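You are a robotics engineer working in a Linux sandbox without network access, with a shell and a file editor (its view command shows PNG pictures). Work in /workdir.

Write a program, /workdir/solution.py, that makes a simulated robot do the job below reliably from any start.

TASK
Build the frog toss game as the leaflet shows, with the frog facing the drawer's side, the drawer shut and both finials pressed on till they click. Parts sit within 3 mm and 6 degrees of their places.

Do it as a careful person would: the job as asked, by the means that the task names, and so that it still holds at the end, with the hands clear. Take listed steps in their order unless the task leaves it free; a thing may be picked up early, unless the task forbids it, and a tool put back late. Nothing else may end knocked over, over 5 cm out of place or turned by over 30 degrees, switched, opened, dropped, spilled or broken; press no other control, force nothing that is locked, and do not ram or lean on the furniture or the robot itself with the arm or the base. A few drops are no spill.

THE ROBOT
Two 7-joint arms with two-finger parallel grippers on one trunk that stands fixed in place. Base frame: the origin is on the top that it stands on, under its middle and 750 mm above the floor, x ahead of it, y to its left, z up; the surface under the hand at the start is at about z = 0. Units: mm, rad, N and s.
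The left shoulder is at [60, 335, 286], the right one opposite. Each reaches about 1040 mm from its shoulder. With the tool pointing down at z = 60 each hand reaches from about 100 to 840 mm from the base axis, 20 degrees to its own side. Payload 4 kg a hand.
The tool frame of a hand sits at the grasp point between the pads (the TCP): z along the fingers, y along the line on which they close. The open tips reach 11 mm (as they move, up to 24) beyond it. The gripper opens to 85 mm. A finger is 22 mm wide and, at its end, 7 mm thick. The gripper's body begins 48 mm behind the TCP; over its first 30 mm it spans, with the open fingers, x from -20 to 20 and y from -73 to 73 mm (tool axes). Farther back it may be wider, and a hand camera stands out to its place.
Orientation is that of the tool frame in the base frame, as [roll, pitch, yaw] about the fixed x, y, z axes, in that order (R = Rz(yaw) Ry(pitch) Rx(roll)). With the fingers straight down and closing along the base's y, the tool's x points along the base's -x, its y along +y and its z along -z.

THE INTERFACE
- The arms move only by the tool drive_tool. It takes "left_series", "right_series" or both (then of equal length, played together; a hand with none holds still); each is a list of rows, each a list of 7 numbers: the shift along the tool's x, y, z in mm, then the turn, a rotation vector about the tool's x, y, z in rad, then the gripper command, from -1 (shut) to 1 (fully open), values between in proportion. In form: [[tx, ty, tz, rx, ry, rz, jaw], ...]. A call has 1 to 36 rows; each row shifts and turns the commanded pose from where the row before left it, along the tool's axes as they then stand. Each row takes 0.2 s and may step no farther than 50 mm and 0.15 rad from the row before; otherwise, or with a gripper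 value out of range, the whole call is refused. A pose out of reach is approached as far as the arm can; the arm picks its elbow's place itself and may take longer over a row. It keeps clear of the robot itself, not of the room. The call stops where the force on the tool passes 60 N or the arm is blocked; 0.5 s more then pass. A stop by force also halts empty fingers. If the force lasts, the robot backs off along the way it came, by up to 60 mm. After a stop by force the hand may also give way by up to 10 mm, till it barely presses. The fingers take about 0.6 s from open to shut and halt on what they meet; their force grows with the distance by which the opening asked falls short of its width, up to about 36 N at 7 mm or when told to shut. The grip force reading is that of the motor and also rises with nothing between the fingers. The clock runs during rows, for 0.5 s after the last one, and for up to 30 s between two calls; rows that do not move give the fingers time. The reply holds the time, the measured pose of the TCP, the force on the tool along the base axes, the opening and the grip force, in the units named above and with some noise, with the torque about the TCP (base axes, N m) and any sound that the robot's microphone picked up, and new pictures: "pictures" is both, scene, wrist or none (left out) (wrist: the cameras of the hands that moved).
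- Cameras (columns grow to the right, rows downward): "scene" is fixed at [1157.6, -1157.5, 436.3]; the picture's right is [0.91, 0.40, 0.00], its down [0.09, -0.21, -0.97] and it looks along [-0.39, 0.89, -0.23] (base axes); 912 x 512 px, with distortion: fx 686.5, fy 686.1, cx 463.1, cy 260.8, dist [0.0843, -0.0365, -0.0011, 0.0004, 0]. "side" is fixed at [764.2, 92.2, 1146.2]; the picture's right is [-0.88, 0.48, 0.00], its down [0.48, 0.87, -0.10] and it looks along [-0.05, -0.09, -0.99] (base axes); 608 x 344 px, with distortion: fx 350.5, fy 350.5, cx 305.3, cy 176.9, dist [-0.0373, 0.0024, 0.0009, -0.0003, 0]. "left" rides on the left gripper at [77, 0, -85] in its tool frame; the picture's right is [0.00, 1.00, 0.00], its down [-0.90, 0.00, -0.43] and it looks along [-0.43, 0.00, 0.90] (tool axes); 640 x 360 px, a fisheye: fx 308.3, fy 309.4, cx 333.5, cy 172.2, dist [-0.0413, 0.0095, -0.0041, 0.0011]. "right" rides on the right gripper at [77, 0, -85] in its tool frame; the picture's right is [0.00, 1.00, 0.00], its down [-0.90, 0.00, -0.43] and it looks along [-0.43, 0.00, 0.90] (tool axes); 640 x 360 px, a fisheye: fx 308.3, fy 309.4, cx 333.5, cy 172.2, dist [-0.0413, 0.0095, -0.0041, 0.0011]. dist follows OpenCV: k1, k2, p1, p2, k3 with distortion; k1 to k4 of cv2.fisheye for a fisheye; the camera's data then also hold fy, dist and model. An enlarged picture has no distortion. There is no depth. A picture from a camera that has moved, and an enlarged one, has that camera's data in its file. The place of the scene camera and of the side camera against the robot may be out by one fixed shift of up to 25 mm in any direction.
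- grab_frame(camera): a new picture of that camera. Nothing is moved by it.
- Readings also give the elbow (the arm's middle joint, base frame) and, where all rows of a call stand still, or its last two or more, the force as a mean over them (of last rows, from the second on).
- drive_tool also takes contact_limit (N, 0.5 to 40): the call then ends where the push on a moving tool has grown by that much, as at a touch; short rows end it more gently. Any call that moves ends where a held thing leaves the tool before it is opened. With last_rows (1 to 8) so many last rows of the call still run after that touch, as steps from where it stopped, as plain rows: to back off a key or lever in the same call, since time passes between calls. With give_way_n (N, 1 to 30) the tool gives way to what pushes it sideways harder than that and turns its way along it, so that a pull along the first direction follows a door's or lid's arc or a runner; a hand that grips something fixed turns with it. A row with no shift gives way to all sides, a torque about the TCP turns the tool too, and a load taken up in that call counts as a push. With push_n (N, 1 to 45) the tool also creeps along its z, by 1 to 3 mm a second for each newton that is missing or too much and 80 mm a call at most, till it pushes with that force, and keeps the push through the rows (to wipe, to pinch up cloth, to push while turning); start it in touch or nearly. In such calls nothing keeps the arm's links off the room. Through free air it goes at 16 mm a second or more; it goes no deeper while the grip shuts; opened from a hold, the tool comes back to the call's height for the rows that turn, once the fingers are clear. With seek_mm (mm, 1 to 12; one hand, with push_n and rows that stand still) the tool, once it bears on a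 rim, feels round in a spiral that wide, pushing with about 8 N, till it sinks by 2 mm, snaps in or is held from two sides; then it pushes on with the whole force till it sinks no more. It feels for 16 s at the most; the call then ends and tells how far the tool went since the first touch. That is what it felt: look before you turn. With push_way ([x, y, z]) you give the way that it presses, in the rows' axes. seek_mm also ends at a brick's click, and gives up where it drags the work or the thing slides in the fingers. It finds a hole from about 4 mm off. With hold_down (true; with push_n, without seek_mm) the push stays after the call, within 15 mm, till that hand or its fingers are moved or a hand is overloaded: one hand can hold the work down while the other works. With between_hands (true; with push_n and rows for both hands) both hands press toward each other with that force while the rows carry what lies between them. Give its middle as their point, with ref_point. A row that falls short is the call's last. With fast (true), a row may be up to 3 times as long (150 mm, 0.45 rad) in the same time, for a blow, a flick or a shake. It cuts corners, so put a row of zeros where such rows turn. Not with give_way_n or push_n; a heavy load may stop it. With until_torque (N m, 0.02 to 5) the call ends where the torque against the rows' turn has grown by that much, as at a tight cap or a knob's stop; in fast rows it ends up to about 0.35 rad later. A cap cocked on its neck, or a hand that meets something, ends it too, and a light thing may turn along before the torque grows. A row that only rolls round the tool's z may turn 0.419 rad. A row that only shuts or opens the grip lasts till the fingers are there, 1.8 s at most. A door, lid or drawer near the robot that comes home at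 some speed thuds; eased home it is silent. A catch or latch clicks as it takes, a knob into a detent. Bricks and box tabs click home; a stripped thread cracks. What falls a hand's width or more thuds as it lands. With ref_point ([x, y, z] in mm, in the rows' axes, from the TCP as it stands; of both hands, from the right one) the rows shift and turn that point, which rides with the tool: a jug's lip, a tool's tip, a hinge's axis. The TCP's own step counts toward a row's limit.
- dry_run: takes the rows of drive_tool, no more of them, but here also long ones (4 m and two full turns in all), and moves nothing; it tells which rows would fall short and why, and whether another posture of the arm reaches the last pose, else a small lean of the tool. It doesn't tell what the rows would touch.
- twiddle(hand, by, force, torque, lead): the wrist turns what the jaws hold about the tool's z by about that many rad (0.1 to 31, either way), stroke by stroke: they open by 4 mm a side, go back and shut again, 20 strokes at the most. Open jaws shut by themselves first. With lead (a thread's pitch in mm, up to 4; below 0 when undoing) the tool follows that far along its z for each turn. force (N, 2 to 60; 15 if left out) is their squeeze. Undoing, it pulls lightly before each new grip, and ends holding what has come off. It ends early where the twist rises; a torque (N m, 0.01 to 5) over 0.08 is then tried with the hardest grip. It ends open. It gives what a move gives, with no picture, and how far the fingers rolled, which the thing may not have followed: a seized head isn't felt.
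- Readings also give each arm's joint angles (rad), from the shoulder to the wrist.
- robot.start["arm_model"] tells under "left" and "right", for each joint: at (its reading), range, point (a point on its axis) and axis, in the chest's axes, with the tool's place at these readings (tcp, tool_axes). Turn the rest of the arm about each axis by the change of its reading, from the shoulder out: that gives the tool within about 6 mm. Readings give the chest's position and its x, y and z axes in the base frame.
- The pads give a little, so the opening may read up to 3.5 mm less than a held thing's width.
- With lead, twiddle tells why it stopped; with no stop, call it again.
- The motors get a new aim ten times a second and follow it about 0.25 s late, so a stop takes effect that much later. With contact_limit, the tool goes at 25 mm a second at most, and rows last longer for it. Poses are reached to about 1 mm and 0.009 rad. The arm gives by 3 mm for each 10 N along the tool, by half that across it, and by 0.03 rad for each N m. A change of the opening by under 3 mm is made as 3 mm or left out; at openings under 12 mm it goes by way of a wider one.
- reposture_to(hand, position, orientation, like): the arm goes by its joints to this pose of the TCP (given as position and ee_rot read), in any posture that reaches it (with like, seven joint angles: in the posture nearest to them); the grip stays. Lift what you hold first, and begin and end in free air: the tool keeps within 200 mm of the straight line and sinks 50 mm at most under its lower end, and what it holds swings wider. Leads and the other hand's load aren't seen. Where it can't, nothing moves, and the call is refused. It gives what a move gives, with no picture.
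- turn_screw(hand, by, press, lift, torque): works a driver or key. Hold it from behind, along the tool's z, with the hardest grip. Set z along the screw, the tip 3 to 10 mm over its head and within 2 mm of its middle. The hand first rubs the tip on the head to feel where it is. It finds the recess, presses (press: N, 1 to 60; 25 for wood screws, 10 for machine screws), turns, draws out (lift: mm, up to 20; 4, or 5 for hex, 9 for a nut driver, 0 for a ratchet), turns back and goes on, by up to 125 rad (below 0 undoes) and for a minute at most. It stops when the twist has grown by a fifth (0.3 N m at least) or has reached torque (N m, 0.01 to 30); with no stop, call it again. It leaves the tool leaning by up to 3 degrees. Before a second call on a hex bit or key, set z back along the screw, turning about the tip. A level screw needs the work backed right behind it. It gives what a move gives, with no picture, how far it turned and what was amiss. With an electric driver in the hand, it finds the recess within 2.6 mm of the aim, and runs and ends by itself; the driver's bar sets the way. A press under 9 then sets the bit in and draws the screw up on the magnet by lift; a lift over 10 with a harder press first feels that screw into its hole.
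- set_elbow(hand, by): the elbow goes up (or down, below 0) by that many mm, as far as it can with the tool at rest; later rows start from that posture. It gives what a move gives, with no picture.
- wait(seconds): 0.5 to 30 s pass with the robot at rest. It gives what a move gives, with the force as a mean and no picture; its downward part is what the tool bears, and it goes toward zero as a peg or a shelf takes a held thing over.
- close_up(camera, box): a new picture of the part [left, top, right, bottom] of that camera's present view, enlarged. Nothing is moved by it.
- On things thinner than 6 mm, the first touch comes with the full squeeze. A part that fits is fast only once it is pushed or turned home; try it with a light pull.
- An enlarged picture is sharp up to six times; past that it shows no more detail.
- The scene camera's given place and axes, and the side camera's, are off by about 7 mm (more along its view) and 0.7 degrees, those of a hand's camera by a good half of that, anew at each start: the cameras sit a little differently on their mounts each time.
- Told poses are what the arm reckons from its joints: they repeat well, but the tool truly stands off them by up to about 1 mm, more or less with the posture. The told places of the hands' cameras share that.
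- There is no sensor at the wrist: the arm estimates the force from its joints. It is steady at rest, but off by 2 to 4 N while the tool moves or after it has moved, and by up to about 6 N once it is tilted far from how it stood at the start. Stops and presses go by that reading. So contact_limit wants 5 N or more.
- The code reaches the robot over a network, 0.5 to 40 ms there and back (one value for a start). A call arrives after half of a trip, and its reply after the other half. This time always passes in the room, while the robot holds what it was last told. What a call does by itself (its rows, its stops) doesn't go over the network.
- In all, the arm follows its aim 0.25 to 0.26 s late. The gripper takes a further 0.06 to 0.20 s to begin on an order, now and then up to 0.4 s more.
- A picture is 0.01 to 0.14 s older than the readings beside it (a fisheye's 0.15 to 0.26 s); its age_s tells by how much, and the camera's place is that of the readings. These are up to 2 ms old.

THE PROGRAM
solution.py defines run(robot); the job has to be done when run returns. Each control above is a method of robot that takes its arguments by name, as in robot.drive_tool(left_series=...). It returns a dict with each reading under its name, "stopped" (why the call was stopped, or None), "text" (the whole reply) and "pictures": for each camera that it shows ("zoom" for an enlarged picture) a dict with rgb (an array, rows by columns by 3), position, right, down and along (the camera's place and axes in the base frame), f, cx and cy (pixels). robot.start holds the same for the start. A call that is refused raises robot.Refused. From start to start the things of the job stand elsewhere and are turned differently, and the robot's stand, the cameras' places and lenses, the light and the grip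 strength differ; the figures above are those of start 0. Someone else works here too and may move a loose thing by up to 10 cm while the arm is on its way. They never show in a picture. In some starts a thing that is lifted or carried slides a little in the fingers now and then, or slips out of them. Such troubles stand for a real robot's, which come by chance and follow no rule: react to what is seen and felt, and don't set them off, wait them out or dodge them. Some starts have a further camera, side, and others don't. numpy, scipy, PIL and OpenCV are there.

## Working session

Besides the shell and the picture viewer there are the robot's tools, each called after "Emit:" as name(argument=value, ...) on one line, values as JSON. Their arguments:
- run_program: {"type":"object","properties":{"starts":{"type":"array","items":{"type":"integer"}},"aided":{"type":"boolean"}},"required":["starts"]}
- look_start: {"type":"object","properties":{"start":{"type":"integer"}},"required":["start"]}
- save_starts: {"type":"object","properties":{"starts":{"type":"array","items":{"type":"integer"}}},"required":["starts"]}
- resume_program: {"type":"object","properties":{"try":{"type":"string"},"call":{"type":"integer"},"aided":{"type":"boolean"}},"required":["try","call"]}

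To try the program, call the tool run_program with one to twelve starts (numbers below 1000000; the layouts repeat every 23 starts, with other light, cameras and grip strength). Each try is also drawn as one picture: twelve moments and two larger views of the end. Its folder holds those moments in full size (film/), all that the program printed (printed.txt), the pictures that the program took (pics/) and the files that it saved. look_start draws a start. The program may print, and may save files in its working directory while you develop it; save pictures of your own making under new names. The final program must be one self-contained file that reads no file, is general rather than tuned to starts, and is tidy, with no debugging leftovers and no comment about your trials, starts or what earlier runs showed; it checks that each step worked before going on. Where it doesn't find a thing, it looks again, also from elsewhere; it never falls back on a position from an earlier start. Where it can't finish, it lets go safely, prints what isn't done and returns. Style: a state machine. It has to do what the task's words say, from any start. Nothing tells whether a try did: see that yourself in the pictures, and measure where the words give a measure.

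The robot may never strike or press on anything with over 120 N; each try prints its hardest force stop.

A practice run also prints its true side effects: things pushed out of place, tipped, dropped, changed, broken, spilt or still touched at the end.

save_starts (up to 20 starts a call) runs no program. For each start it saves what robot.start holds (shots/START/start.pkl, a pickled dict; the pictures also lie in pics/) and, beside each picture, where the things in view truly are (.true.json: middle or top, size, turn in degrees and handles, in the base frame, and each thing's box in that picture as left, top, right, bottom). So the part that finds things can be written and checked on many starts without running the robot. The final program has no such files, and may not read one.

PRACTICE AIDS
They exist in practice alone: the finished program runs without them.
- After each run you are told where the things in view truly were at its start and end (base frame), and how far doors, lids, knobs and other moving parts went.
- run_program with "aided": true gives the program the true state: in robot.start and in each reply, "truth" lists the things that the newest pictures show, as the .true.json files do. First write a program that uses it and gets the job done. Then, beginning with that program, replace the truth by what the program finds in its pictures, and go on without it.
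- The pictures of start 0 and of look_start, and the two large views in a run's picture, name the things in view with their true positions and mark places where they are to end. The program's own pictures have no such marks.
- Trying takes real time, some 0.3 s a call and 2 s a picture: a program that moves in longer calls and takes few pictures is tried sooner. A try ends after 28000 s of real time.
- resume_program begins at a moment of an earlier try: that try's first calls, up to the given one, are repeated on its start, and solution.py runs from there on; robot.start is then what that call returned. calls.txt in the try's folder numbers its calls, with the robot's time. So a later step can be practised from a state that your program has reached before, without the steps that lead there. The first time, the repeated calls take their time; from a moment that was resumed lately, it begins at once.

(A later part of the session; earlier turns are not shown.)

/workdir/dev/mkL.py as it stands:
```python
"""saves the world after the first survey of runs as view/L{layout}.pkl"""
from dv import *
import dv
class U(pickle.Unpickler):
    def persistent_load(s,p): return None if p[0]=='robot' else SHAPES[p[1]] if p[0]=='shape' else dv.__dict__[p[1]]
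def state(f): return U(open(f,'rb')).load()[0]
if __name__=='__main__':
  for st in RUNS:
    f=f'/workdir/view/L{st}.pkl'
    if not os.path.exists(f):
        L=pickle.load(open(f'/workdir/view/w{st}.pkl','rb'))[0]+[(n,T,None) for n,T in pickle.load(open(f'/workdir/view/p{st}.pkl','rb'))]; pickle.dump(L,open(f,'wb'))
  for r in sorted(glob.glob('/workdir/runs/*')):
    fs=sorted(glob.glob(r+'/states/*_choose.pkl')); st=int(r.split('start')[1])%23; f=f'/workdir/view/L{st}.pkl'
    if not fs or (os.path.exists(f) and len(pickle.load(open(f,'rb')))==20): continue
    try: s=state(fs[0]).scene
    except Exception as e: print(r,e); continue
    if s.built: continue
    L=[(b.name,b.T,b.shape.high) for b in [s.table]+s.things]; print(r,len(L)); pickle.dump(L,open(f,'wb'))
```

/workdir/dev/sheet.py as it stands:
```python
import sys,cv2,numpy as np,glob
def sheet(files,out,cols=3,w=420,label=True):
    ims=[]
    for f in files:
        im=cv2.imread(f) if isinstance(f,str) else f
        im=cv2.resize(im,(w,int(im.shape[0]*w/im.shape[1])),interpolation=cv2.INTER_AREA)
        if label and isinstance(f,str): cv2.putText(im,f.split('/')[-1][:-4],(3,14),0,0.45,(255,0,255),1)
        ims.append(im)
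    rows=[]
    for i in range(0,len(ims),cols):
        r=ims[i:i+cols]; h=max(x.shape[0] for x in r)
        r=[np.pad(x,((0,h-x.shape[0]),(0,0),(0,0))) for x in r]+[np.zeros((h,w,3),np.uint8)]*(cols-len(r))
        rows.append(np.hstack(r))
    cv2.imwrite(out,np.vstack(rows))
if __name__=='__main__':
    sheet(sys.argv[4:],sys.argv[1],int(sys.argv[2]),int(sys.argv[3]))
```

```bash
cd /workdir && cat src/80_builder.py | tail -n +291
```

```text
            self.let_go(self.plan.release)
            return self.after("the arm can't take the cabinet that way", self.choose)
        if not arm.follow([T for leg in legs for T in leg.steps(0.4)]):
            raise Setback(f"the cabinet didn't get to its place: {arm.stopped}")
        self.cabinet_moves += 1
        log("carried", arm.force, arm.width, (arm.T - arm.aim)[:3, 3])  # dev
        down = moved(arm.aim, (self.origin @ inv(arm.grip) - arm.aim)[2, 3] * EZ)
        arm.straight(moved(down, 10 * EZ), 0.4)
        arm.creep(down, 2.0, 30)
        log("set down", arm.force, arm.width, (arm.T - arm.aim)[:3, 3])  # dev
        cabinet.T = shift(*cabinet.T[:2, 3]) @ turn(EZ, heading(cabinet.T))
        self.let_go(self.plan.release)
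        views = self.scene.look_round(apply(cabinet.T, (0, 0, DECK)), 330, 2, (), cabinet, (330,), (50, 65), [arm])
        before = cabinet.T  # dev
        self.scene.locate_cabinet(views)
        log("cabinet now", show(cabinet.T), np.array(apart(before, cabinet.T)))  # dev
        return self.choose

    def put_down(self):
        """Lowers the held part to its rest, lets go and looks how it has come to lie."""
        part = self.plan.part
        self.lower(self.plan.target)
        part.rests.append(self.plan.target[2, :3])
        self.step.regrasps += 1
        return self.look_again if self.step.regrasps < 4 else self.after(f"the {part.name} is hard to turn over", self.look_again)

    def lower(self, target):
        arm = self.arm
        tool = target @ inv(arm.grip)
        self.scene.go(arm, moved(tool, 30 * EZ))
        arm.creep(moved(tool, -0.5 * EZ), 2.5, 7)
        log("lowered", (arm.T - tool)[:3, 3], arm.force)  # dev
        self.last_seen = arm.load.middle
        self.let_go(self.plan.release)

    # ---- building a part in ----

    def carry(self):
        """Takes the part over its place, and the other hand to where it can watch."""
        scene, arm, part = self.scene, self.arm, self.plan.part
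        scene.go(arm, self.tool_before_entry(HOVER, 15 * (part.name == "drawer")))
        self.watch()
        return self.line_up

    def watch(self):
        scene, arm, part, step = self.scene, self.arm, self.plan.part, self.step
        seated = self.tool_before_entry(-step.stroke)
        passing = [Body(arm.gripper.shape, T) for T in (seated, between(arm.aim, seated, 0.5), seated @ shift(z=-STANDOFF))]
        points = apply(self.tool_before_entry(6) @ arm.grip, leading_corners(part.name))
        points = np.vstack([points, points + 10 * self.way(step) + 5 * EZ, part.middle])
        hidden_by = [body for body in scene.obstacles if body is not part]
        closing, far = arm.T[:3, 1], 170 + 1.2 * part.shape.radius

        def worth(sights):
            return -14 * np.abs(np.abs(sights @ closing) - 0.72) + 8 * sights[:, 2]

        distances, above = (far, far + 60, far + 130), np.array([part.middle, part.middle + part.shape.radius * self.way(step) + 60 * EZ])
        legs = scene.find_vantage(scene.other(arm), points, hidden_by, worth, distances, (20, 30, 42), passing)
        if legs is None:
            legs = scene.find_vantage(scene.other(arm), above, hidden_by, worth, np.add(distances, 60), (35, 50, 65), passing)
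        scene.travel(scene.other(arm), legs)
        log("watch", legs and unit(points.mean(0) - (scene.other(arm).T @ arm.camera)[:3, 3]), closing)  # dev

    def line_up(self):
        """Measures the part against its place and corrects, till it is right in front of it."""
        arm, plan, part, step = self.arm, self.plan, self.plan.part, self.step
        for _ in range(4):
            shares = self.measure_grip(True)
            if shares[step.base.part if step.base else self.scene.cabinet] < 0.35 and not plan.cabinet_checked:
                return self.after("its place isn't seen where it was", self.find_cabinet)
            if shares[part] < 0.35:
                plan.failures += 1
                return self.after(f"the {part.name} isn't seen in the hand", self.check_grip)
            tool = self.tool_before_entry(6)
            mm, degrees = apart(tool @ arm.grip, part.T)
            log("line up", (tool @ arm.grip - part.T)[:3, 3], round(degrees, 2))  # dev
            if mm < 2.5 and degrees < 1.5:
                break
            if not arm.creep(tool if degrees < 4 else self.tool_before_entry(HOVER), 4.0, 12, rest=2):
                return self.back_off
        return self.insert

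    def on_course(self, depth):
        """Measures whether the held part has got this deep, unswerved."""
        self.measure_grip(True)
        mm, degrees = apart(self.tool_before_entry(-depth) @ self.arm.grip, self.plan.part.T)
        log("on course", depth, round(mm, 2), round(degrees, 2), self.arm.force)  # dev
        return mm < 3 and degrees < 2.5

    def insert(self):
        """Leads the part in. A board swings in the fingers rather than push back, so it is watched through its gates."""
        arm, part, step = self.arm, self.plan.part, self.step
        board, going = KINDS[step.name][0] == WHITE, True
        for gate in step.gates:
            if gate and not (arm.creep(self.tool_before_entry(6 - gate), 3.0, 12) and self.on_course(gate - 6)):
                return self.back_off
            arm.creep(self.tool_before_entry(2 - gate), 2.0, 12)
            log("entry", (arm.T - arm.aim)[:3, 3], arm.force)  # dev
            going = arm.creep(arm.corrected(self.tool_before_entry(-gate - min(step.stroke + 1, 10))), 1.5, 9 if board else 16)
            log("entered", (arm.T - arm.aim)[:3, 3], arm.force)  # dev
            if board and not self.on_course(gate + 10):
                return self.back_off
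        if board or (going and step.stroke > 9):
            arm.creep(self.tool_before_entry(-step.stroke - 1), 3.0, 12)
        log("inserted", (arm.T - self.tool_before_entry(-step.stroke))[:3, 3], arm.force)  # dev
        if board or (step.name == "finial" and arm.clicked):
            return self.release
        self.measure_grip(True)
        short = (self.goal(step) - part.T)[:3, 3] @ self.way(step)
        log("short", round(short, 2), (inv(self.goal(step) @ self.plan.symmetry) @ part.T)[:3, 3], round(misfit(part.name, part.T, self.goal(step))[1], 2))  # dev
        if short > {"drawer": 15, "finial": step.stroke - 2}.get(step.name, 2.5):
            return self.back_off
        return self.push_finial if step.name == "finial" else self.release

    def back_off(self):
        arm = self.arm
        arm.creep(moved(arm.aim, self.way(self.step) * ((self.tool_before_entry(10) - arm.T)[:3, 3] @ self.way(self.step))), 3.0, 25, rest=2)
        arm.resettle()
        self.plan.failures += 0.5
        return self.after(f"the {self.plan.part.name} didn't go in", self.check_grip)

    def push_finial(self):
        """Pushes the finial on as hard as the fingers' hold allows."""
        self.arm.press(FINIAL_PUSH)
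        log("push", self.arm.force, self.arm.T[:3, 3], self.arm.width)  # dev
        return self.release

    def release(self):
        """Lets go of the part, and looks whether it sits in its place."""
        scene, step, part = self.scene, self.step, self.plan.part
        self.let_go(self.plan.release)
        self.last_seen, step.clicked = part.middle, part.name == "finial" and self.arm.clicked
        scene.build_in(part, self.seated(part))
        if self.look_at(part) > SEEN and step.takes(part, self.goal(step)) or step.clicked:
            return self.accept(part)
        scene.take_out(part)
        return self.after(f"the {part.name} doesn't sit in its place", self.look_again)

    def accept(self, part):
        step = self.step
        step.part, self.barred = part, []
        step.done = step.name != "drawer" and (step.name != "finial" or step.clicked)
        return self.choose

    def look_at(self, part):
        """Measures a built-in part from where the hands are. Gives the share of its edges found."""
        scene = self.scene
        views = [scene.view(arm, part.middle, 2 * part.shape.radius + 75, Joint(np.eye(4), 1.0, 0.15)) for arm in scene.arms]
        views = [view for view in views if view]
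        share = scene.measure(views, (4, 2, 1))[part]
        log("check", part.name, len(views), round(share, 2), (inv(self.seat(self.step)) @ part.T)[:3, 3], np.array(misfit(part.name, part.T, self.seat(self.step))))  # dev
        snap("check", views, [part, scene.cabinet], scene.scenery)  # dev
        return share

    def shut_fingers_at(self, options):
        """Takes the shut fingers of a hand to the easiest of some poses; each option lists the poses it has to reach."""
        costs = {(arm, k): awkwardness(arm.side, np.array(poses), 0).max() + 1.5 * (arm is not self.arm)
                 + apart(arm.T, poses[0])[1] / 90 + room(arm.side, poses[0], 0, self.scene.obstacles)[1]
                 for arm in self.scene.arms for k, poses in enumerate(options)}
        arm, k = min(costs, key=costs.get)
        if not np.isfinite(costs[arm, k]):
            raise Setback("no hand can get there")
        arm.opening = 0
        self.scene.go(arm, options[k][0] @ shift(z=-STANDOFF))
        if not arm.creep(options[k][0], 5.0, 12):
            raise Setback("something is in the fingers' way")
        return arm, options[k]

    def shut_drawer(self):
        """Pushes the knob with the side of the shut fingers."""
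        step, drawer, way = self.step, self.step.part, self.way(self.step)
        tools = [shift(0, -42, 22) @ turn(EX, lean) @ shift(z=12) @ turn(EZ, degrees) @ DOWN
                 for degrees in (-90, 90) for lean in (0, 12)]
        arm, (_, home) = self.shut_fingers_at([(drawer.T @ shift(y=-10) @ tool, self.seat(step) @ tool) for tool in tools])
        arm.creep(moved(home, -8 * way), 4.0, 15)
        arm.creep(moved(home, 3 * way), 1.5, 25)
        log("shut", (arm.T - home)[:3, 3], arm.force)  # dev
        self.scene.built[drawer].reset(step.place @ shift(y=min((arm.T - home)[:3, 3] @ way, 0)))
        arm.straight(moved(arm.aim, -12 * way))
        arm.straight(arm.aim @ shift(z=-STANDOFF), rest=2)
        arm.resettle()
        step.done = self.look_at(drawer) > SEEN and misfit("drawer", drawer.T, self.seat(step))[0] < 1.8
        return self.choose if step.done else self.after("the drawer isn't shut", self.choose)

    def press_finial(self):
        """Presses on the finial's top with the shut fingers till it clicks."""
        step, finial = self.step, self.step.part
        top = self.seat(step) @ shift(z=finial.shape.high[2] + finger_tip(0) + 10)
        arm, _ = self.shut_fingers_at([(top @ turn(EZ, degrees) @ turn(axis, lean) @ DOWN,) for degrees in range(0, 360, 30)
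                                       for axis, lean in ((EY, 0), (EY, -8), (EY, 8))])
        arm.clicked = False
        arm.creep(moved(arm.aim, -11 * EZ), 2.0, 8)
        for force in (30, 45):
            if not arm.clicked:
                arm.press(force)
                log("press", force, arm.force, arm.T[:3, 3] - top[:3, 3], arm.width)  # dev
        arm.straight(moved(arm.aim, STANDOFF * EZ), rest=2)
        arm.resettle()
        share = self.look_at(finial)
        step.done = arm.clicked or (step.setbacks > 0 and share > SEEN and misfit("finial", finial.T, self.seat(step))[0] < 1)
        return self.choose if step.done else self.after("the finial didn't click", self.choose)

    # ---- trouble, and the end ----

    def recover(self):
        for arm in self.scene.arms:
            if arm.T[2, 3] < 200:
                arm.creep(moved(arm.T, 40 * EZ), 5.0, 20, rest=2)
            arm.resettle()
        if self.plan and self.arm.load:
            self.plan.failures += 1
            return self.check_grip if self.plan.cabinet_checked or self.arm.width < 1 else self.find_cabinet
        return self.survey

    def put_back(self):
        """Puts the held part back where it came from, to take it another way."""
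        self.lower(self.origin)
        return self.look_again

    def give_up(self):
        """Puts what the hand holds back where it came from."""
        if self.plan and self.arm.load:
            self.lower(self.origin)
        return self.finish

    def inspect(self):
        """Looks at the finished game from several sides."""
        scene, first = self.scene, self.steps[0]
        views = scene.look_round(apply(scene.cabinet.T, (0, -10, DECK + 20)), 380, 4, (), scene.cabinet, (400,), (45, 60))
        shares = scene.measure(views, (4, 2, 1))
        log("inspect", len(views), np.array(list(shares.values())), np.array(misfit("drawer", first.part.T, self.seat(first))))  # dev
        snap("inspect", views, list(scene.built), scene.scenery)  # dev
        if shares[first.part] > SEEN and misfit("drawer", first.part.T, self.seat(first))[0] > 1.8:
            first.done = False
            return self.after("it has come open", self.choose)
        for step in self.steps:
            step.done = shares[step.part] > 0.25
        return self.finish

    def finish(self):
        for arm in self.scene.arms:
            self.scene.park(arm)
        undone = [step.name for step in self.steps if not step.done]
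        print("Not done: " + ", ".join(undone) if undone else "The game is built.")


def run(robot):
    robot = Spy(robot)  # dev
    Builder(robot).run()
```

```bash
cd /workdir && for s in 10 11 13; do echo == $s; grep -n -E "lumps|identify" runs/023_start$s/log.txt | head -22 | cut -c1-420; done; cat dev/ov.py; cat view/all.txt
```

```text
== 10
22:[  43.3 #21] lumps [(2, array([ 606., -242.,   38.]), 1754), (2, array([ 666., -320.,   36.]), 253), (2, array([ 640., -432.,   36.]), 222), (2, array([ 592., -450.,   28.]), 139), (2, array([ 550., -404.,   26.]), 113), (2, array([420., 244.,  54.]), 72), (2, array([468., 292.,  62.]), 53), (4, array([464., 304.,  42.]), 683), (4, array([420., 246.,  44.]), 600)]
26:[  57.4 #31] identify [464. 304.  42.] 3 short post 8 0.89 [467.15 294.65  23.98] head -147.3 tilt 0.1
37:[  73.4 #46] identify [ 606. -242.   38.] 3 frog 8 0.76 [ 603.34 -242.79   19.64] head 96.6 tilt 6.8
41:[  83.4 #55] identify [ 666. -320.   36.] 3 bridge 1 0.78 [ 664.29 -318.98   17.68] head 57.4 tilt 0.7
45:[  90.5 #64] identify [ 640. -432.   36.] 3 bridge 1 0.89 [ 641.42 -432.87   17.48] head -61.2 tilt 0.5
49:[  98.5 #73] identify [ 592. -450.   28.] 3 finial 10 0.93 [ 591.83 -450.76    9.22] head 43.7 tilt 0.2
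53:[ 106.8 #82] identify [ 550. -404.   26.] 3 finial 11 0.93 [ 549.82 -405.47    9.43] head 8.8 tilt 0.6
214:[ 317.9 #254] lumps []
222:[ 329.6 #269] lumps []
234:[ 353.1 #278] lumps [(2, array([418., 244.,  56.]), 54), (2, array([468., 294.,  72.]), 16), (4, array([420., 246.,  42.]), 634)]
238:[ 365.3 #289] identify [420. 246.  42.] 3 short post 8 0.92 [420.5  245.1   23.54] head 11.7 tilt 0.2
242:[ 376.4 #302] identify [418. 244.  56.] 3 bridge 0 0 None
245:[ 382.6 #310] identify [418. 244.  56.] 5 bridge 0 0 None
249:[ 390.1 #320] identify [468. 294.  72.] 3 bridge 0 0 None
252:[ 397.3 #328] identify [468. 294.  72.] 5 bridge 0 0 None
259:[ 415.8 #353] lumps []
265:[ 430.3 #368] lumps []
271:[ 441.3 #391] lumps [(2, array([480., 356.,  90.]), 355), (2, array([604., 362.,  84.]), 294), (2, array([466., 294.,  76.]), 27), (2, array([422., 246.,  74.]), 22), (2, array([508., 322., 114.]), 17), (2, array([532., 242.,  92.]), 16)]
275:[ 447.9 #406] identify [480. 356.  90.] 3 bridge 10 0.32 [486.33 348.91 102.13] head -106.1 tilt 87.9
278:[ 454.1 #417] identify [480. 356.  90.] 5 bridge 10 0.39 [511.94 357.98  89.7 ] head 14.3 tilt 40.8
282:[ 461.2 #428] identify [604. 362.  84.] 3 bridge 10 0.29 [588.25 359.71  91.48] head 179.8 tilt 13.4
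285:[ 465.9 #437] identify [604. 362.  84.] 5 bridge 10 0.29 [594.66 360.12  93.61] head -178.8 tilt 17.5
== 11
22:[  42.0 #21] lumps [(2, array([ 734., -186.,   38.]), 1563), (2, array([ 742., -378.,   36.]), 249), (2, array([ 744., -282.,   32.]), 159), (2, array([ 674., -268.,   28.]), 156), (2, array([ 594., -448.,   18.]), 143), (2, array([466., 318.,  66.]), 50), (2, array([612., 172.,  56.]), 40), (2, array([ 504., -164.,   14.]), 29), (4, array([466., 318.,  42.]), 522), (4, array([614., 172.,  36.]), 450), (4, array([
33:[  61.2 #36] identify [614. 172.  36.] 3 short post 8 0.93 [614.1  171.74  15.72] head -37.5 tilt 0.3
37:[  71.4 #48] identify [602. 408.  68.] 3 short post 0 0 None
40:[  79.7 #54] identify [602. 408.  68.] 5 short post 0 0 None
44:[  87.5 #63] identify [ 734. -186.   38.] 3 frog 4 0.78 [ 739.81 -185.17   10.27] head 91.5 tilt 0.3
48:[  96.9 #72] identify [ 742. -378.   36.] 3 bridge 1 0.87 [ 738.43 -377.97   14.03] head 58.8 tilt 9.8
52:[ 104.7 #81] identify [ 744. -282.   32.] 3 bridge 1 0.87 [ 742.67 -282.15   14.65] head 141.8 tilt 10.4
56:[ 112.6 #90] identify [ 674. -268.   28.] 3 finial 10 0.85 [ 672.87 -268.96    9.39] head -40.9 tilt 1.6
60:[ 121.6 #99] identify [ 594. -448.   18.] 3 finial 10 0.9 [ 593.55 -448.37    1.21] head 126.9 tilt 0.0
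328:[ 460.2 #371] lumps []
337:[ 481.9 #380] lumps [(4, array([466., 320.,  42.]), 554)]
341:[ 493.4 #389] identify [466. 320.  42.] 3 short post 8 0.89 [465.26 319.23  23.97] head -90.1 tilt 0.4
468:[ 673.3 #507] lumps []
479:[ 703.9 #516] lumps []
490:[ 734.6 #525] lumps []
501:[ 765.2 #534] lumps []
512:[ 795.9 #543] lumps []
523:[ 826.4 #552] lumps []
534:[ 856.9 #561] lumps []
545:[ 887.4 #570] lumps []
556:[ 917.9 #579] lumps []
567:[ 948.5 #588] lumps []
== 13
22:[  42.0 #21] lumps [(2, array([ 690., -144.,   38.]), 1834), (2, array([ 646., -204.,   42.]), 300), (2, array([ 632., -364.,   32.]), 216), (2, array([ 604., -312.,   28.]), 165), (2, array([ 590., -148.,   24.]), 133), (2, array([452., 320.,  58.]), 51), (2, array([484., 268.,  54.]), 18), (4, array([454., 320.,  42.]), 626), (4, array([494., 270.,  42.]), 618)]
33:[  62.1 #38] identify [494. 270.  42.] 3 short post 8 0.93 [483.07 272.31  22.95] head -88.4 tilt 0.4
37:[  72.0 #47] identify [ 690. -144.   38.] 3 frog 3 0.72 [ 690.46 -146.22   10.57] head 177.1 tilt 0.8
38:[  72.0 #47] identify [ 690. -144.   38.] 3 bridge 10 0.37 [ 686.79 -150.07   36.15] head -109.0 tilt 124.3
39:[  72.0 #47] identify [ 690. -144.   38.] 3 finial 10 0.36 [ 689.1  -143.16   43.65] head 10.0 tilt 171.3
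42:[  78.8 #53] identify [ 690. -144.   38.] 5 frog 1 0.72 [ 690.63 -146.34   10.64] head 177.0 tilt 0.3
43:[  78.8 #53] identify [ 690. -144.   38.] 5 bridge 10 0.38 [ 700.98 -131.27   29.32] head -12.8 tilt 98.3
44:[  78.8 #53] identify [ 690. -144.   38.] 5 finial 10 0.35 [ 697.94 -145.9    29.85] head 74.0 tilt 78.6
48:[  88.3 #62] identify [ 646. -204.   42.] 3 frog 0 0 None
49:[  88.3 #62] identify [ 646. -204.   42.] 3 bridge 2 0.88 [ 643.77 -203.32   17.29] head -23.0 tilt 1.4
53:[  96.8 #71] identify [ 632. -364.   32.] 3 frog 0 0 None
54:[  96.8 #71] identify [ 632. -364.   32.] 3 bridge 1 0.88 [ 630.51 -362.58   13.66] head 133.5 tilt 11.0
58:[ 104.2 #80] identify [ 604. -312.   28.] 3 frog 0 0 None
59:[ 104.2 #80] identify [ 604. -312.   28.] 3 finial 10 0.92 [ 605.37 -312.91    9.23] head -60.1 tilt 0.9
63:[ 112.4 #89] identify [ 590. -148.   24.] 3 frog 0 0 None
64:[ 112.4 #89] identify [ 590. -148.   24.] 3 finial 10 0.88 [ 589.75 -148.64    8.75] head -49.0 tilt 0.1
74:[ 125.1 #107] identify [484. 268.  54.] 3 frog 0 0 None
77:[ 131.6 #115] identify [484. 268.  54.] 5 frog 0 0 None
129:[ 216.1 #158] lumps [(2, array([ 690., -142.,   38.]), 1779), (2, array([ 536., -258.,   54.]), 492), (2, array([ 532., -250.,   20.]), 192), (2, array([ 174., -446.,   54.]), 138), (2, array([ 402., -432.,   50.]), 130), (2, array([448., 320.,  58.]), 44), (4, array([ 442., -346.,   38.]), 6958), (4, array([454., 318.,  42.]), 650), (4, array([420., -14.,  72.]), 48)]
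134:[ 235.5 #169] identify [ 442. -346.   38.] 3 short post 16 0.0 [ 394.19 -517.48  135.36] head -91.4 tilt 141.0
138:[ 240.9 #177] identify [ 442. -346.   38.] 5 short post 16 0.01 [ 333.18 -444.65  -43.39] head 58.2 tilt 24.9
142:[ 251.5 #187] identify [454. 318.  42.] 3 short post 8 0.61 [453.36 322.46  23.62] head -42.7 tilt 0.5
"""overview views of runs, rebuilt from their pictures"""
from mkL import *
def truth_of(layout):
    f=sorted(glob.glob(f'/workdir/shots/{layout}/**/*.true.json',recursive=True)); out=[]
    for g in f:
        d=json.load(open(g)); d=d if isinstance(d,list) else d.get('things',d)
        for t in d:
            if not any(t['name']==o['name'] and np.linalg.norm(np.subtract(t['centre'],o['centre']))<3 for o in out): out.append(t)
    return out
def overview(run):
    if os.path.exists(run+'/shots.pkl'):
        arms,vs=make_views(shots(run)); return arms,[v for v in vs if v.tag=='survey']
    pairs=[f[:-9] for f in sorted(glob.glob(run+'/pics/*_left.png')) if os.path.exists(f[:-9]+'_right.png')][1:6]
    cam=pose(np.array([[0,-.9,-.43],[1,0,0],[0,-.43,.9]]),(77,0,-85))
    fs=sorted(glob.glob(run+'/states/*.pkl')); s=state(fs[0]).scene
    arms={a.name:FakeArm(a.name,a.camera) for a in s.arms}; vs=[]
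    for p in pairs:
        P={n:load(p+'_'+n) for n in arms}
        for n,a in arms.items(): a.T=told_pose(P[n])@inv(a.camera)
        vs+=[a.view(P[n],None,[b for b in arms.values() if b is not a]) for n,a in arms.items()]
    return arms,vs
def all_runs(pat='0[12]*'):
    R={}
    for r in sorted(glob.glob('/workdir/runs/'+pat)):
        if os.path.exists(r+'/shots.pkl') or (glob.glob(r+'/states/*.pkl') and len(glob.glob(r+'/pics/*_left.png'))>5 and int(r.split('/')[-1][:3])>=22): R.setdefault(int(r.split('start')[1]),r)
    return dict(sorted(R.items()))
```

```bash
cd /workdir && cat dev/dv.py dev/hook.py dev/sn.py; sed -n 1,80p src/20_shapes.py
```

```text
import sys,glob,json,os,time,pickle,re
sys.path.insert(0,'/workdir/dev')
import numpy as np, cv2
np.set_printoptions(precision=2,suppress=True,linewidth=170)
def log(*a): print('   LOG',*a)
for _f in sorted(glob.glob('/workdir/src/*.py')):
    exec(compile(open(_f).read(),_f,'exec'),globals())
from sheet import sheet
def load(f):
    f=f.replace('.png','').replace('.json','')
    c=json.load(open(f+'.json'))
    for k in ('position','right','down','along','dist'):
        if k in c: c[k]=np.array(c[k],float)
    c['rgb']=cv2.imread(f+'.png')[...,::-1].copy(); c['name']=f
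    return c
def last(): return sorted(glob.glob('/workdir/runs/*'))[-1]
def run_dir(n): return glob.glob(f'/workdir/runs/{n:03d}_*')[0]
def draw(view,bodies,others=(),scale=1,col=(255,0,255),crop=None,size=None):
    im=view.rgb[...,::-1].copy(); o=np.zeros(2); 
    if crop is not None:
        uv=view.project(np.vstack([b.vertices for b in bodies])); lo=uv.min(0); hi=uv.max(0); c=(lo+hi)/2; r=(hi-lo).max()/2*crop
        o=c-r; scale=size/(2*r)
        im=cv2.warpAffine(im,np.array([[scale,0,-o[0]*scale],[0,scale,-o[1]*scale]]),(size,size))
    elif scale!=1: im=cv2.warpAffine(im,np.array([[scale,0,0],[0,scale,0.]]),(int(im.shape[1]*scale),int(im.shape[0]*scale)))
    for b in bodies:
        e=Edges(view,b,[b.T],list(bodies)+list(others),1.0,most=900)
        if not e.count: continue
        for p in (view.project(apply(b.T,e.marks))-o)*scale: cv2.circle(im,(int(round(p[0]*4)),int(round(p[1]*4))),4,col,-1,cv2.LINE_AA,2)
    return im
def hand_views(run,nums,mount,wobble=(0.5,0.08)):
    """views of zoom pictures of one hand; pictures from the same place share a wobble joint"""
    vs=[];js=[];prev=None
    for n in nums:
        fs=glob.glob(f'{run_dir(run)}/pics/{n:03d}_*.png')
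        if not fs: continue
        c=load(fs[0]); T=told_pose(c)
        if prev is None or apart(prev,T)[0]>5: js.append(Joint(np.eye(4),*wobble))
        prev=T; v=View(c,[T,js[-1],mount]); v.name=n; vs.append(v)
    return vs,js
def fit_dims(views,targets,joints,dims,free,others=(),reaches=(3,2,1,1),prior=2.0,**opt):
    """targets: (builder(dims)->Shape, chain)"""
    d0=dict(dims)
    for reach in reaches:
      for tol in (0.6*reach,0.3*reach):
        bodies=[Body(b(dims),chain_pose(ch)[0]) for b,ch in targets]
        es=[];owner=[]
        for v in views:
            for k,(b,ch) in enumerate(targets):
                e=Edges(v,bodies[k],ch,bodies+list(others),reach,**opt)
                if e.count: es.append(e); owner.append(k)
        dV=[[(b({**dims,f:dims[f]+0.01}).vertices-bodies[k].shape.vertices)/0.01 for f in free] for k,(b,ch) in enumerate(targets)]
        tot=np.zeros(len(free))
        dM=[]
        for e,k in zip(es,owner):
            s=bodies[k].shape; en=s.ends[e.index]; sh=s.share[e.index]
            dM.append(np.array([d[en[:,0]]*(1-sh)+d[en[:,1]]*sh for d in dV[k]]).reshape(len(free),e.count,3))
        for it in range(3):
            J,off=normal_equations(es,joints,tol)
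            D=[]
            for e,m in zip(es,dM):
                pts,ac,o,w=e.measure(tol); R=chain_pose(e.chain)[0][:3,:3]
                sc=np.sqrt(w)/(np.hypot(0.5*tol+0.1,0.7*e.pixel)*np.sqrt(1+e.count/60))
                D.append(((m@R.T)*ac).sum(-1).T*sc[:,None])
            D=np.vstack(D+[np.zeros((6*len(joints),len(free)))])
            A=np.block([[J,D],[np.zeros((len(free),J.shape[1])),np.eye(len(free))/prior]])
            r=np.r_[off,[(dims[f]-d0[f])/prior for f in free]]
            H=A.T@A; st=np.linalg.solve(H,-A.T@r)
            for k,j in enumerate(joints): j.adjust(st[6*k:6*k+6])
            sd=st[6*len(joints):]
            for f,x in zip(free,sd): dims[f]+=x
            for e,m in zip(es,dM): e.marks=e.marks+np.tensordot(sd,m,1)
    sig=np.sqrt(np.diag(np.linalg.inv(H)))[6*len(joints):]
    print(' '.join(f'{f}={dims[f]:.2f}({s:.2f})' for f,s in zip(free,sig)))
    w=np.concatenate([e.measure(0.3)[3] for e in es]); o=np.concatenate([e.measure(0.3)[2] for e in es])
    print('found',w.mean().round(2),'rms',np.sqrt((w*o*o).sum()/w.sum()).round(3))
    return [Body(b(dims),chain_pose(ch)[0]) for b,ch in targets]
def show(T): return f'{T[:3,3]} rot {np.degrees(rotvec(T))} head {heading(T):.2f} tilt {angle(T[:3,2],EZ):.2f}'
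def off(j): o=j.offset; return np.r_[o[:3],np.degrees(o[3:])]
def shots(run):
    d=pickle.load(open(run+'/shots.pkl','rb'))
    for s in d['shots']: s[4]['rgb']=cv2.imdecode(s[4]['rgb'],1)
    return d
RUNS={int(r.split('start')[1]):r for r in sorted(glob.glob('/workdir/runs/016_*')+glob.glob('/workdir/runs/017_*'))}
RUNS=dict(sorted(RUNS.items()))
class FakeArm(Arm):
    def __init__(s,name,camera):
        s.name=name; s.side=1 if name=='left' else -1; s.camera=camera; s.mount=Joint(np.eye(4),4.0,0.5); s.load=None; s.width=85
def make_views(d,use_tcp=False):
    arms={n:FakeArm(n,c) for n,c in d['camera'].items()}; vs=[]
    for tag,n,T,w,p in d['shots']:
        a=arms[n]; a.width=w; a.T=T; v=a.view(p); v.tag=tag
        if use_tcp: v.chain[0]=T
        vs.append(v)
    return arms,vs
def truth_pose(t,dx=0,dy=0,z=0,dyaw=0): return shift(*t['centre'][:2],z)@turn(EZ,t['yaw']+dyaw)@shift(dx,dy)

KIND={'frog game cabinet':'cabinet','token drawer':'drawer','brass frog':'frog','paddle wheel':'wheel','brass bridge':'bridge'}
def true_bodies(truth,loose=True):
    B=[]; first=True
    for t in truth:
        k=KIND.get(t['name'],t['name']); S=SHAPES[k]
        if t['tilt']>2 and k!='wheel': continue
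        R=turn(EZ,t['yaw']+180*(k=='side fence'))@turn(EX,15 if k=='wheel' else 0)
        T=shift(*t['centre'])@R@shift(*-S.middle)
        if k=='cabinet': T[2,3]=0
        if loose or k not in('frog','bridge','finial','short post'): B.append(Body(S,T,k))
        if k=='wheel': B.append(Body(SHAPES['brass tray'],truth_pose(t),'brass tray'))
        if k=='tall post' and first: first=False; B.append(Body(SHAPES['wood tray'],truth_pose(t,dyaw=-90),'wood tray'))
    return B
def calibrated(r):
    d=shots(r); arms,vs=make_views(d); B=true_bodies(d['truth']); sv=[v for v in vs if v.tag in('survey',) or v.tag.startswith('cab')]
    ms=[a.mount for a in arms.values()]; c=B[0]; C=Joint(c.T,(8,8,.3),(.02,.02,3))
    fit(sv,[(c,[C])],[C]+ms,B,reaches=(10,6,3)); fit(sv,[(c,[C])],[C]+ms+[v.wobble for v in sv],B,reaches=(2,))
    return d,arms,vs,B

def world(st,verbose=False):
    d=shots(RUNS[st]); arms,vs=make_views(d); sv=[v for v in vs if v.tag=='survey']
    c,s=find_cabinet(sv); S=[s]
    bd=[Backdrop(v,[c]) for v in sv]; tb=find_table(top_view(bd,GREEN,0)); B=[tb,c]
    dr,s=find_drawer(sv,bd,B); B.append(dr); S.append(s)
    bd=[Backdrop(v,B[1:]) for v in sv]; g=bare_table(bd,tb)
    for n in('brass tray','wood tray'):
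        t,s=find_tray(sv,bd,n,g,B); B.append(t); S.append(s)
    bd=[Backdrop(v,B[1:]) for v in sv]; l,s=find_leaflet(sv,bd,bare_table(bd,tb),B); B.insert(3,l); S.append(s)
    H=[Body(SHAPES[k],t.T@T,k) for t in B[-2:] for k,T in HOLDERS[t.name] if k not in SMALL_PARTS]
    js=[Joint(b.T,*FLAT) for b in (c,B[-2],B[-1])]
    tg=[(c,[js[0]]),(B[-2],[js[1]]),(B[-1],[js[2]])]+[(h,[js[2],inv(js[2].T)@h.T]) for h in H[1:]]
    S+=fit(sv+[v for v in vs if v.tag.startswith('cab')],tg,js+[a.mount for a in arms.values()]+[v.wobble for v in sv],B+H,(3,2),most=100)
    for h in H:
        b,s=settle(sv,h.name,[h.T],(1.5,2),[x for x in B+H if x is not h],(3,2)); h.T=b.T; S.append(s)
    if verbose: print(st,np.array(S))
    return d,arms,vs,sv,B+H
def cached_world(st):
    f=f'/workdir/view/w{st}.pkl'
    if not os.path.exists(f):
        d,arms,vs,sv,B=world(st,True); pickle.dump(([(b.name,b.T,b.shape.high) for b in B],{n:a.mount.T for n,a in arms.items()}),open(f,'wb'))
    L,M=pickle.load(open(f,'rb')); d=shots(RUNS[st]); arms,vs=make_views(d)
    for n in M: arms[n].mount.T=M[n]
    B=[Body(SHAPES[n] if n!='table' else Shape([box(h[0],h[1],(-20,0),GREEN)],1e3),T,n) for n,T,h in L]
    return d,arms,vs,[v for v in vs if v.tag=='survey'],B


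# ---- development only ----
import time as _time, pickle as _pickle
np.set_printoptions(precision=2, suppress=True, linewidth=170)
_log = open("log.txt", "w")
_clock = [0.0, 0]
def log(*a):
    print(f"[{_clock[0]:6.1f} #{_clock[1]}]", *a, file=_log, flush=True)
class Spy:
    def __init__(self, robot):
        self._r = robot; self.start = robot.start; self.Refused = robot.Refused; self.truth = {}; self.n = 0
    def __getattr__(self, name):
        f = getattr(self._r, name)
        def call(**k):
            r = f(**k); _clock[1] += 1
            _clock[0] = r.get("clock", _clock[0])
            if r.get("stopped"): log("STOP", name, r["stopped"])
            extra = [l for l in r["text"].split("\n") if not l.startswith(("left_", "right_", "chest", "clock")) and "joints allow" not in l and l.strip()]
            if extra and name not in ("close_up", "grab_frame", "dry_run") and not r.get("stopped"): log("TEXT", name, " | ".join(extra)[:300])
            elif extra and r.get("stopped") and len(extra) > 1: log("TEXT", name, " | ".join(extra[1:])[:300])
            return r
        return call
def show(T): return f'{T[:3,3]} head {heading(T):.1f} tilt {angle(T[:3,2],EZ):.1f}'
def off(j): o=j.offset; return np.r_[o[:3],np.degrees(o[3:])]
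import os as _os
_os.makedirs('snaps',exist_ok=True); _os.makedirs('states',exist_ok=True)
def snap(tag,views,bodies,others):
    ims=[]
    for view in views:
        im=view.rgb[...,::-1].copy()
        for k,b in enumerate(bodies):
            e=Edges(view,b,[b.T],list(bodies)+list(others),1.0,most=300)
            if e.count:
                for p in view.project(apply(b.T,e.marks)): cv2.circle(im,(int(round(p[0]*4)),int(round(p[1]*4))),5,(255,0,255) if k==0 else (0,255,255),-1,cv2.LINE_AA,2)
        ims.append(cv2.resize(im,(int(im.shape[1]*520/im.shape[0]),520),interpolation=cv2.INTER_AREA))
    if ims: cv2.imwrite(f'snaps/{_clock[1]:04d}_{tag}.jpg',np.hstack(ims))
class _P(_pickle.Pickler):
    def persistent_id(self,o):
        if isinstance(o,Spy): return ('robot',)
        if isinstance(o,Shape):
            for n,s in SHAPES.items():
                if s is o: return ('shape',n)
        if isinstance(o,type) and o.__name__ in ('Builder','Scene','Arm','Body','Shape','Solid','Step','Plan','Joint','Lens','Lump','View'): return ('class',o.__name__)
def checkpoint(b,state):
    if state.__name__ in ('choose','carry','put_down','push_finial','recover','line_up','finish','inspect','grasp'):
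        with open(f'states/{_clock[1]:04d}_{state.__name__}.pkl','wb') as f: _P(f).dump((b,state.__name__,list(_clock)))
def restore(robot,path):
    class U(_pickle.Unpickler):
        def persistent_load(self,p): return robot if p[0]=='robot' else SHAPES[p[1]] if p[0]=='shape' else globals()[p[1]]
    b,name,c=U(open(path,'rb')).load(); _clock[:]=c
    return b,name
import sys,glob,cv2,numpy as np
# sn.py RUNDIRGLOB n1 n2 ... -> view/a.png (stack of snaps)
run=glob.glob(f'/workdir/runs/{sys.argv[1]}*')[0]
ims=[cv2.imread(f) for n in sys.argv[2:] for f in sorted(glob.glob(f'{run}/snaps/{int(n):04d}_*'))]
rows=[];row=[]
for im in ims:
    if row and sum(i.shape[1] for i in row)+im.shape[1]>1600: rows.append(row);row=[]
    row.append(im)
rows.append(row)
W=max(sum(i.shape[1] for i in r) for r in rows)
out=np.vstack([np.hstack(r+[np.zeros((r[0].shape[0],W-sum(i.shape[1] for i in r),3),np.uint8)]) for r in rows])
cv2.imwrite('/workdir/view/a.png',out)


# --------------------------------------------------------------------------------------
# The kit. In the cabinet's frame the drawer's side is -y; a part's z points up when it is built in.
# --------------------------------------------------------------------------------------

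DECK = 69.0           # height of the cabinet's top
SILL = 10.0           # height of the floor that the drawer runs on
TRAY = 8.0            # thickness of the two trays
DRAWER_LEFT_OUT = 60.0    # the hand sets the drawer in this far from home, then pushes it shut
SIDES = (-1, 1)


def span(side, a, b):
    return sorted((side * a, side * b))


def mouth(x, y, half_x, half_y, z):
    """The dark patch that a square hole makes in a top face."""
    return box(half_x, half_y, (z - 0.3, z + 0.02), DARK, shift(x, y))


def cabinet_shape():
    solids = [box(130, 95, (53, DECK), BLUE), box(130, 95, (3, SILL), WALNUT), box(130, (85, 95), (3, 53), WALNUT),
              mouth(0, 36, 12.4, 8.4, DECK), mouth(0, -40, 13.4, 14.4, DECK)]
    for s in SIDES:
        solids += [box(span(s, 101, 130), 95, (3, 53), WALNUT), box(span(s, 15, 20), (-48, -32), (DECK, 85.5), BRASS)]
        solids += [lathe([(12.5, DECK - 0.3), (12.5, DECK + 0.02)], DARK, shift(s * x, y), 20)
                   for x, y in ((64, -36), (68, 36))]
        for t in SIDES:
            solids += [mouth(116 * s, 81 * t, 6.4, 6.4, DECK), mouth(64 * s + 21 * t, -36, 3.4, 4.4, DECK),
                       box(span(s, 15, 20), span(t, 3.1, 8), (85, 96), BRASS, shift(0, -40))]
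    return Shape(solids, 2.0)


def drawer_shape():
    """Origin: at the bottom of the front panel's inner face."""
    back = np.vstack([corners(100, (146, 148), (0, 40)), corners(97, (152, 152), (1.5, 38))[[0, 1, 4, 5]]])
    knob = shift(0, -8, 22) @ turn(EX, 90)
    solids = [box(105, (-8, 0), (0, 44), RED), box(100, (0, 148), (0, 4), WOOD), Solid(back, WOOD),
              lathe([(4.5, 0), (4.5, 13)], BRASS, knob, 12),
              lathe([(8.5, 12), (9.7, 13.5), (9.7, 21.5), (8, 23)], BRASS, knob, 16)]
    for s in SIDES:
        solids += [box(span(s, 95.3, 100), (0, 146), (0, 40), WOOD), box(span(s, 31.2, 35), (0, 146), (0, 35), WOOD)]
    return Shape(solids, 2.5)


def frog_shape():
    """Origin: at the middle of the plate's underside; the frog faces -y."""
    solids = [box(23, 26, (0, 3), BRASS), peg(12, 8, -10, 0, (1.5, 2.5), BRASS)]
    for radii, y, z, pitch, colour in (((17.8, 22.6, 14.8), 3.1, 18.3, -25, BRASS), ((16.8, 17.3, 4.6), -14.5, 24.4, 8, BRASS),
                                       ((16.7, 17.5, 5.8), -11.1, 37.2, -38, BRASS), ((11.2, 8.7, 7), -14, 30.5, 0, DARK)):
        solids.append(ellipsoid(radii, colour, shift(0, y, z) @ turn(EX, pitch), 90))
    for radii, x, y, z in (((6.9, 13, 9), 16.1, 9.6, 10), ((3.8, 4.2, 9), 14.1, -14, 12.2),
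                           ((5.6, 7, 1.9), 15, -18, 4.4), ((4.5, 4.5, 4.5), 10.2, -8, 43.1)):
        solids += [ellipsoid(radii, BRASS, shift(s * x, y, z), 40) for s in SIDES]
    return Shape(solids, 1.5)


def wheel_shape():
    """Origin: at the middle of the axle, which runs along x."""
    axle = lathe([(1.5, -26), (2.5, -25), (2.5, 25), (1.5, 26)], DARK, turn(EY, 90), 12)
    return Shape([axle, box(13.5, 16, 1.3, BRASS), box(13.5, 1.3, 16, BRASS)], 1.0)


def bridge_shape():
    """Origin: midway between the soles of its legs."""
    solids = []
    for k in range(8):
        ring = [(r * np.cos(a), 12 + r * np.sin(a)) for r in (18.4, 25.5) for a in (k * np.pi / 8, (k + 1) * np.pi / 8)]
        solids.append(Solid([(x, y, z) for x, z in ring for y in (-6, 6)], BRASS))
    for s in SIDES:
        solids += [box(span(s, 18.4, 25.5), 6, (0, 12), BRASS), peg(3, 4, -9, 0, (0.8, 1.5), BRASS, shift(21 * s))]
    return Shape(solids, 1.0)


def post_shape(height, pin):
    """Origin: at the middle of its shoulder; its grooves open toward +x and +y."""
    z = (0, height)
    solids = [box((-11, 5), (-11, 5), z, RED), box(11, (-11, -3.5), z, RED), box((-11, -3.5), 11, z, RED),
```

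```bash
cd /workdir && sed -n 23,36p runs/023_start10/log.txt | cut -c1-200; echo; sed -n 23,33p runs/023_start11/log.txt | cut -c1-200; echo;  sed -n 23,33p runs/023_start13/log.txt | cut -c1-200; sed -n 20,50p runs/023_start11/calls.txt | cut -c1-160
```

```text
[  51.6 #24] resettle left [0.03 0.49 0.27] 0.36 q [ 0.12  0.2   0.36  2.27 -0.16  0.66  2.12] elbow [-12.  43.   5.]
[  53.8 #27] resettle left [-0.24  0.48  0.07] 0.17 q [ 0.21  0.54  0.41  1.62 -0.25  1.03  1.83] elbow [-0.  1. -0.]
[  57.4 #30] resettle left [-0.6  -0.06  0.05] 0.25 q [-0.04  0.4   0.57  2.13 -0.73  0.67  1.47] elbow [ 1. -1. -0.]
[  57.4 #31] identify [464. 304.  42.] 3 short post 8 0.89 [467.15 294.65  23.98] head -147.3 tilt 0.1
[  62.0 #33] resettle right [-0.1 -0.5 -0.5] 0.27 q [-0.23  0.26  0.19  1.46 -0.05  1.43  1.12] elbow [-18. -36.   4.]
[  62.0 #33] resettle left [-0.48 -0.05  0.04] 0.2 q [-0.04  0.4   0.57  2.13 -0.73  0.67  1.47] elbow [ 1. -1. -0.]
[  64.2 #35] resettle left [ 0.1 -0.4  0.5] 0.23 q [ 0.16  0.29  0.72  1.47 -0.19  1.45  1.26] elbow [ 4. -5. -1.]
[  64.2 #35] resettle right [-0.08 -0.4  -0.4 ] 0.21 q [-0.23  0.26  0.19  1.46 -0.05  1.43  1.12] elbow [-18. -36.   4.]
[  64.2 #35] resettle left [ 0.08 -0.32  0.4 ] 0.19 q [ 0.16  0.29  0.72  1.47 -0.19  1.45  1.26] elbow [ 4. -5. -1.]
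[  65.8 #37] resettle left [ 0.1 -0.5  0.4] 0.23 q [ 0.16  0.29  0.72  1.47 -0.19  1.45  1.26] elbow [ 4. -5. -1.]
[  65.8 #37] resettle right [-0.06 -0.32 -0.32] 0.17 q [-0.23  0.26  0.19  1.46 -0.05  1.43  1.12] elbow [-18. -36.   4.]
[  68.8 #39] resettle right [ 0.66  0.26 -0.36] 0.21 q [ 0.04  0.45 -0.08  1.54  0.04  1.15  1.61] elbow [  5. -68.   4.]
[  71.0 #42] resettle right [ 0.1  -0.14 -0.2 ] 0.08 q [-0.04  0.93  0.06  0.93 -0.11  1.31  1.19] elbow [ -3. -32.   4.]
[  73.4 #45] resettle right [ 0.24 -0.13  0.61] 0.46 q [0.35 1.14 0.07 0.53 0.21 1.58 1.5 ] elbow [  6. -19.   2.]

[  42.0 #21] resettle left [-0.4  -0.16  0.  ] 0.22 q [ 0.09  0.27  0.63  1.48 -0.16  1.44  1.24] elbow [-2.  3.  1.]
[  49.1 #23] resettle left [-0.6 -0.3  0.1] 0.27 q [ 0.09  0.27  0.62  1.48 -0.16  1.44  1.24] elbow [-2.  3.  0.]
[  49.1 #23] resettle right [0.73 0.35 0.46] 0.21 q [ 0.94  0.2   0.22  1.81 -0.11  0.88  0.28] elbow [ 31. -37.   4.]
[  49.1 #23] resettle left [-0.48 -0.24  0.08] 0.22 q [ 0.09  0.27  0.62  1.48 -0.16  1.44  1.24] elbow [-2.  3.  0.]
[  50.7 #25] resettle left [ 0.5 -0.3  0.3] 0.27 q [ 0.09  0.28  0.62  1.47 -0.16  1.44  1.24] elbow [-2.  3.  0.]
[  50.7 #25] resettle right [0.58 0.28 0.37] 0.17 q [ 0.94  0.2   0.22  1.81 -0.11  0.88  0.28] elbow [ 31. -37.   4.]
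[  54.4 #27] resettle right [-0.5  0.2 -0.3] 0.16 q [ 0.14  0.28  0.7   1.48 -0.18  1.45  1.26] elbow [ 2.  4. -0.]
[  57.0 #29] resettle left [ 0.91 -0.54 -0.74] 0.45 q [ 0.37  0.71  0.54  1.17 -0.35  1.36  0.63] elbow [  0. -25.  -7.]
[  59.3 #32] resettle left [-0.16  0.77 -1.08] 0.33 q [ 0.63  0.89  0.44  1.03 -0.17  1.42  0.8 ] elbow [ -7. -18.  -5.]
[  61.2 #35] resettle left [-0.22  0.99  0.37] 0.28 q [ 0.46  0.79  0.46  0.99 -0.33  1.43  0.79] elbow [ -3. -17.  -4.]
[  61.2 #36] identify [614. 172.  36.] 3 short post 8 0.93 [614.1  171.74  15.72] head -37.5 tilt 0.3

[  42.0 #21] resettle left [ 0.08 -0.32  0.48] 0.09 q [ 0.11  0.28  0.66  1.47 -0.17  1.45  1.25] elbow [-0. -0. -0.]
[  48.6 #23] resettle left [ 0.1 -0.5  0.5] 0.11 q [ 0.11  0.28  0.66  1.47 -0.17  1.45  1.25] elbow [-0. -0. -0.]
[  48.6 #23] resettle right [0.22 0.26 0.42] 0.13 q [ 0.98  0.24  0.04  1.68 -0.05  1.13  0.38] elbow [ 45. -36.   5.]
[  48.6 #23] resettle left [ 0.08 -0.4   0.4 ] 0.09 q [ 0.11  0.28  0.66  1.47 -0.17  1.45  1.25] elbow [-0. -0. -0.]
[  50.2 #25] resettle left [ 0.1 -0.3 -0.8] 0.11 q [ 0.11  0.28  0.65  1.47 -0.17  1.45  1.25] elbow [-1. -0. -0.]
[  50.2 #25] resettle right [0.18 0.21 0.33] 0.1 q [ 0.98  0.24  0.04  1.68 -0.05  1.13  0.38] elbow [ 45. -36.   5.]
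[  54.1 #27] resettle right [-0.3 -0.1 -0.8] 0.34 q [ 0.12  0.29  0.67  1.47 -0.18  1.45  1.26] elbow [ 1.  2. -1.]
[  56.1 #29] resettle left [ 0.61 -0.57 -0.22] 0.35 q [ 0.34  0.43  0.63  1.64 -0.27  1.16  0.84] elbow [  3. -15.  -3.]
[  58.5 #33] resettle left [0.43 0.08 0.19] 0.22 q [-0.04  0.39  0.72  2.11 -0.71  0.92  0.96] elbow [  9. -13.  -4.]
[  62.1 #37] resettle left [-0.1  -0.5  -0.23] 0.18 q [ 0.28  0.89  0.5   1.16 -0.25  1.35  1.08] elbow [  1. -29.  -9.]
[  62.1 #38] identify [494. 270.  42.] 3 short post 8 0.93 [483.07 272.31  22.95] head -88.4 tilt 0.4
20 42.0 s drive_tool
21 42.0 s close_up
22 48.0 s dry_run
23 49.1 s drive_tool
24 49.5 s dry_run
25 50.7 s drive_tool
26 51.1 s dry_run
27 54.4 s drive_tool
28 54.5 s dry_run
29 57.0 s drive_tool
30 57.1 s close_up
31 57.1 s dry_run
32 59.3 s drive_tool
33 59.4 s close_up
34 59.5 s dry_run
35 61.2 s drive_tool
36 61.2 s close_up
37 62.4 s dry_run
38 62.5 s dry_run
39 65.2 s drive_tool
40 65.3 s close_up
41 65.3 s dry_run
42 65.4 s dry_run
43 69.3 s drive_tool
44 69.3 s close_up
45 69.4 s dry_run
46 69.5 s dry_run
47 71.4 s drive_tool
48 71.5 s close_up
49 71.8 s dry_run
50 75.1 s drive_tool
```

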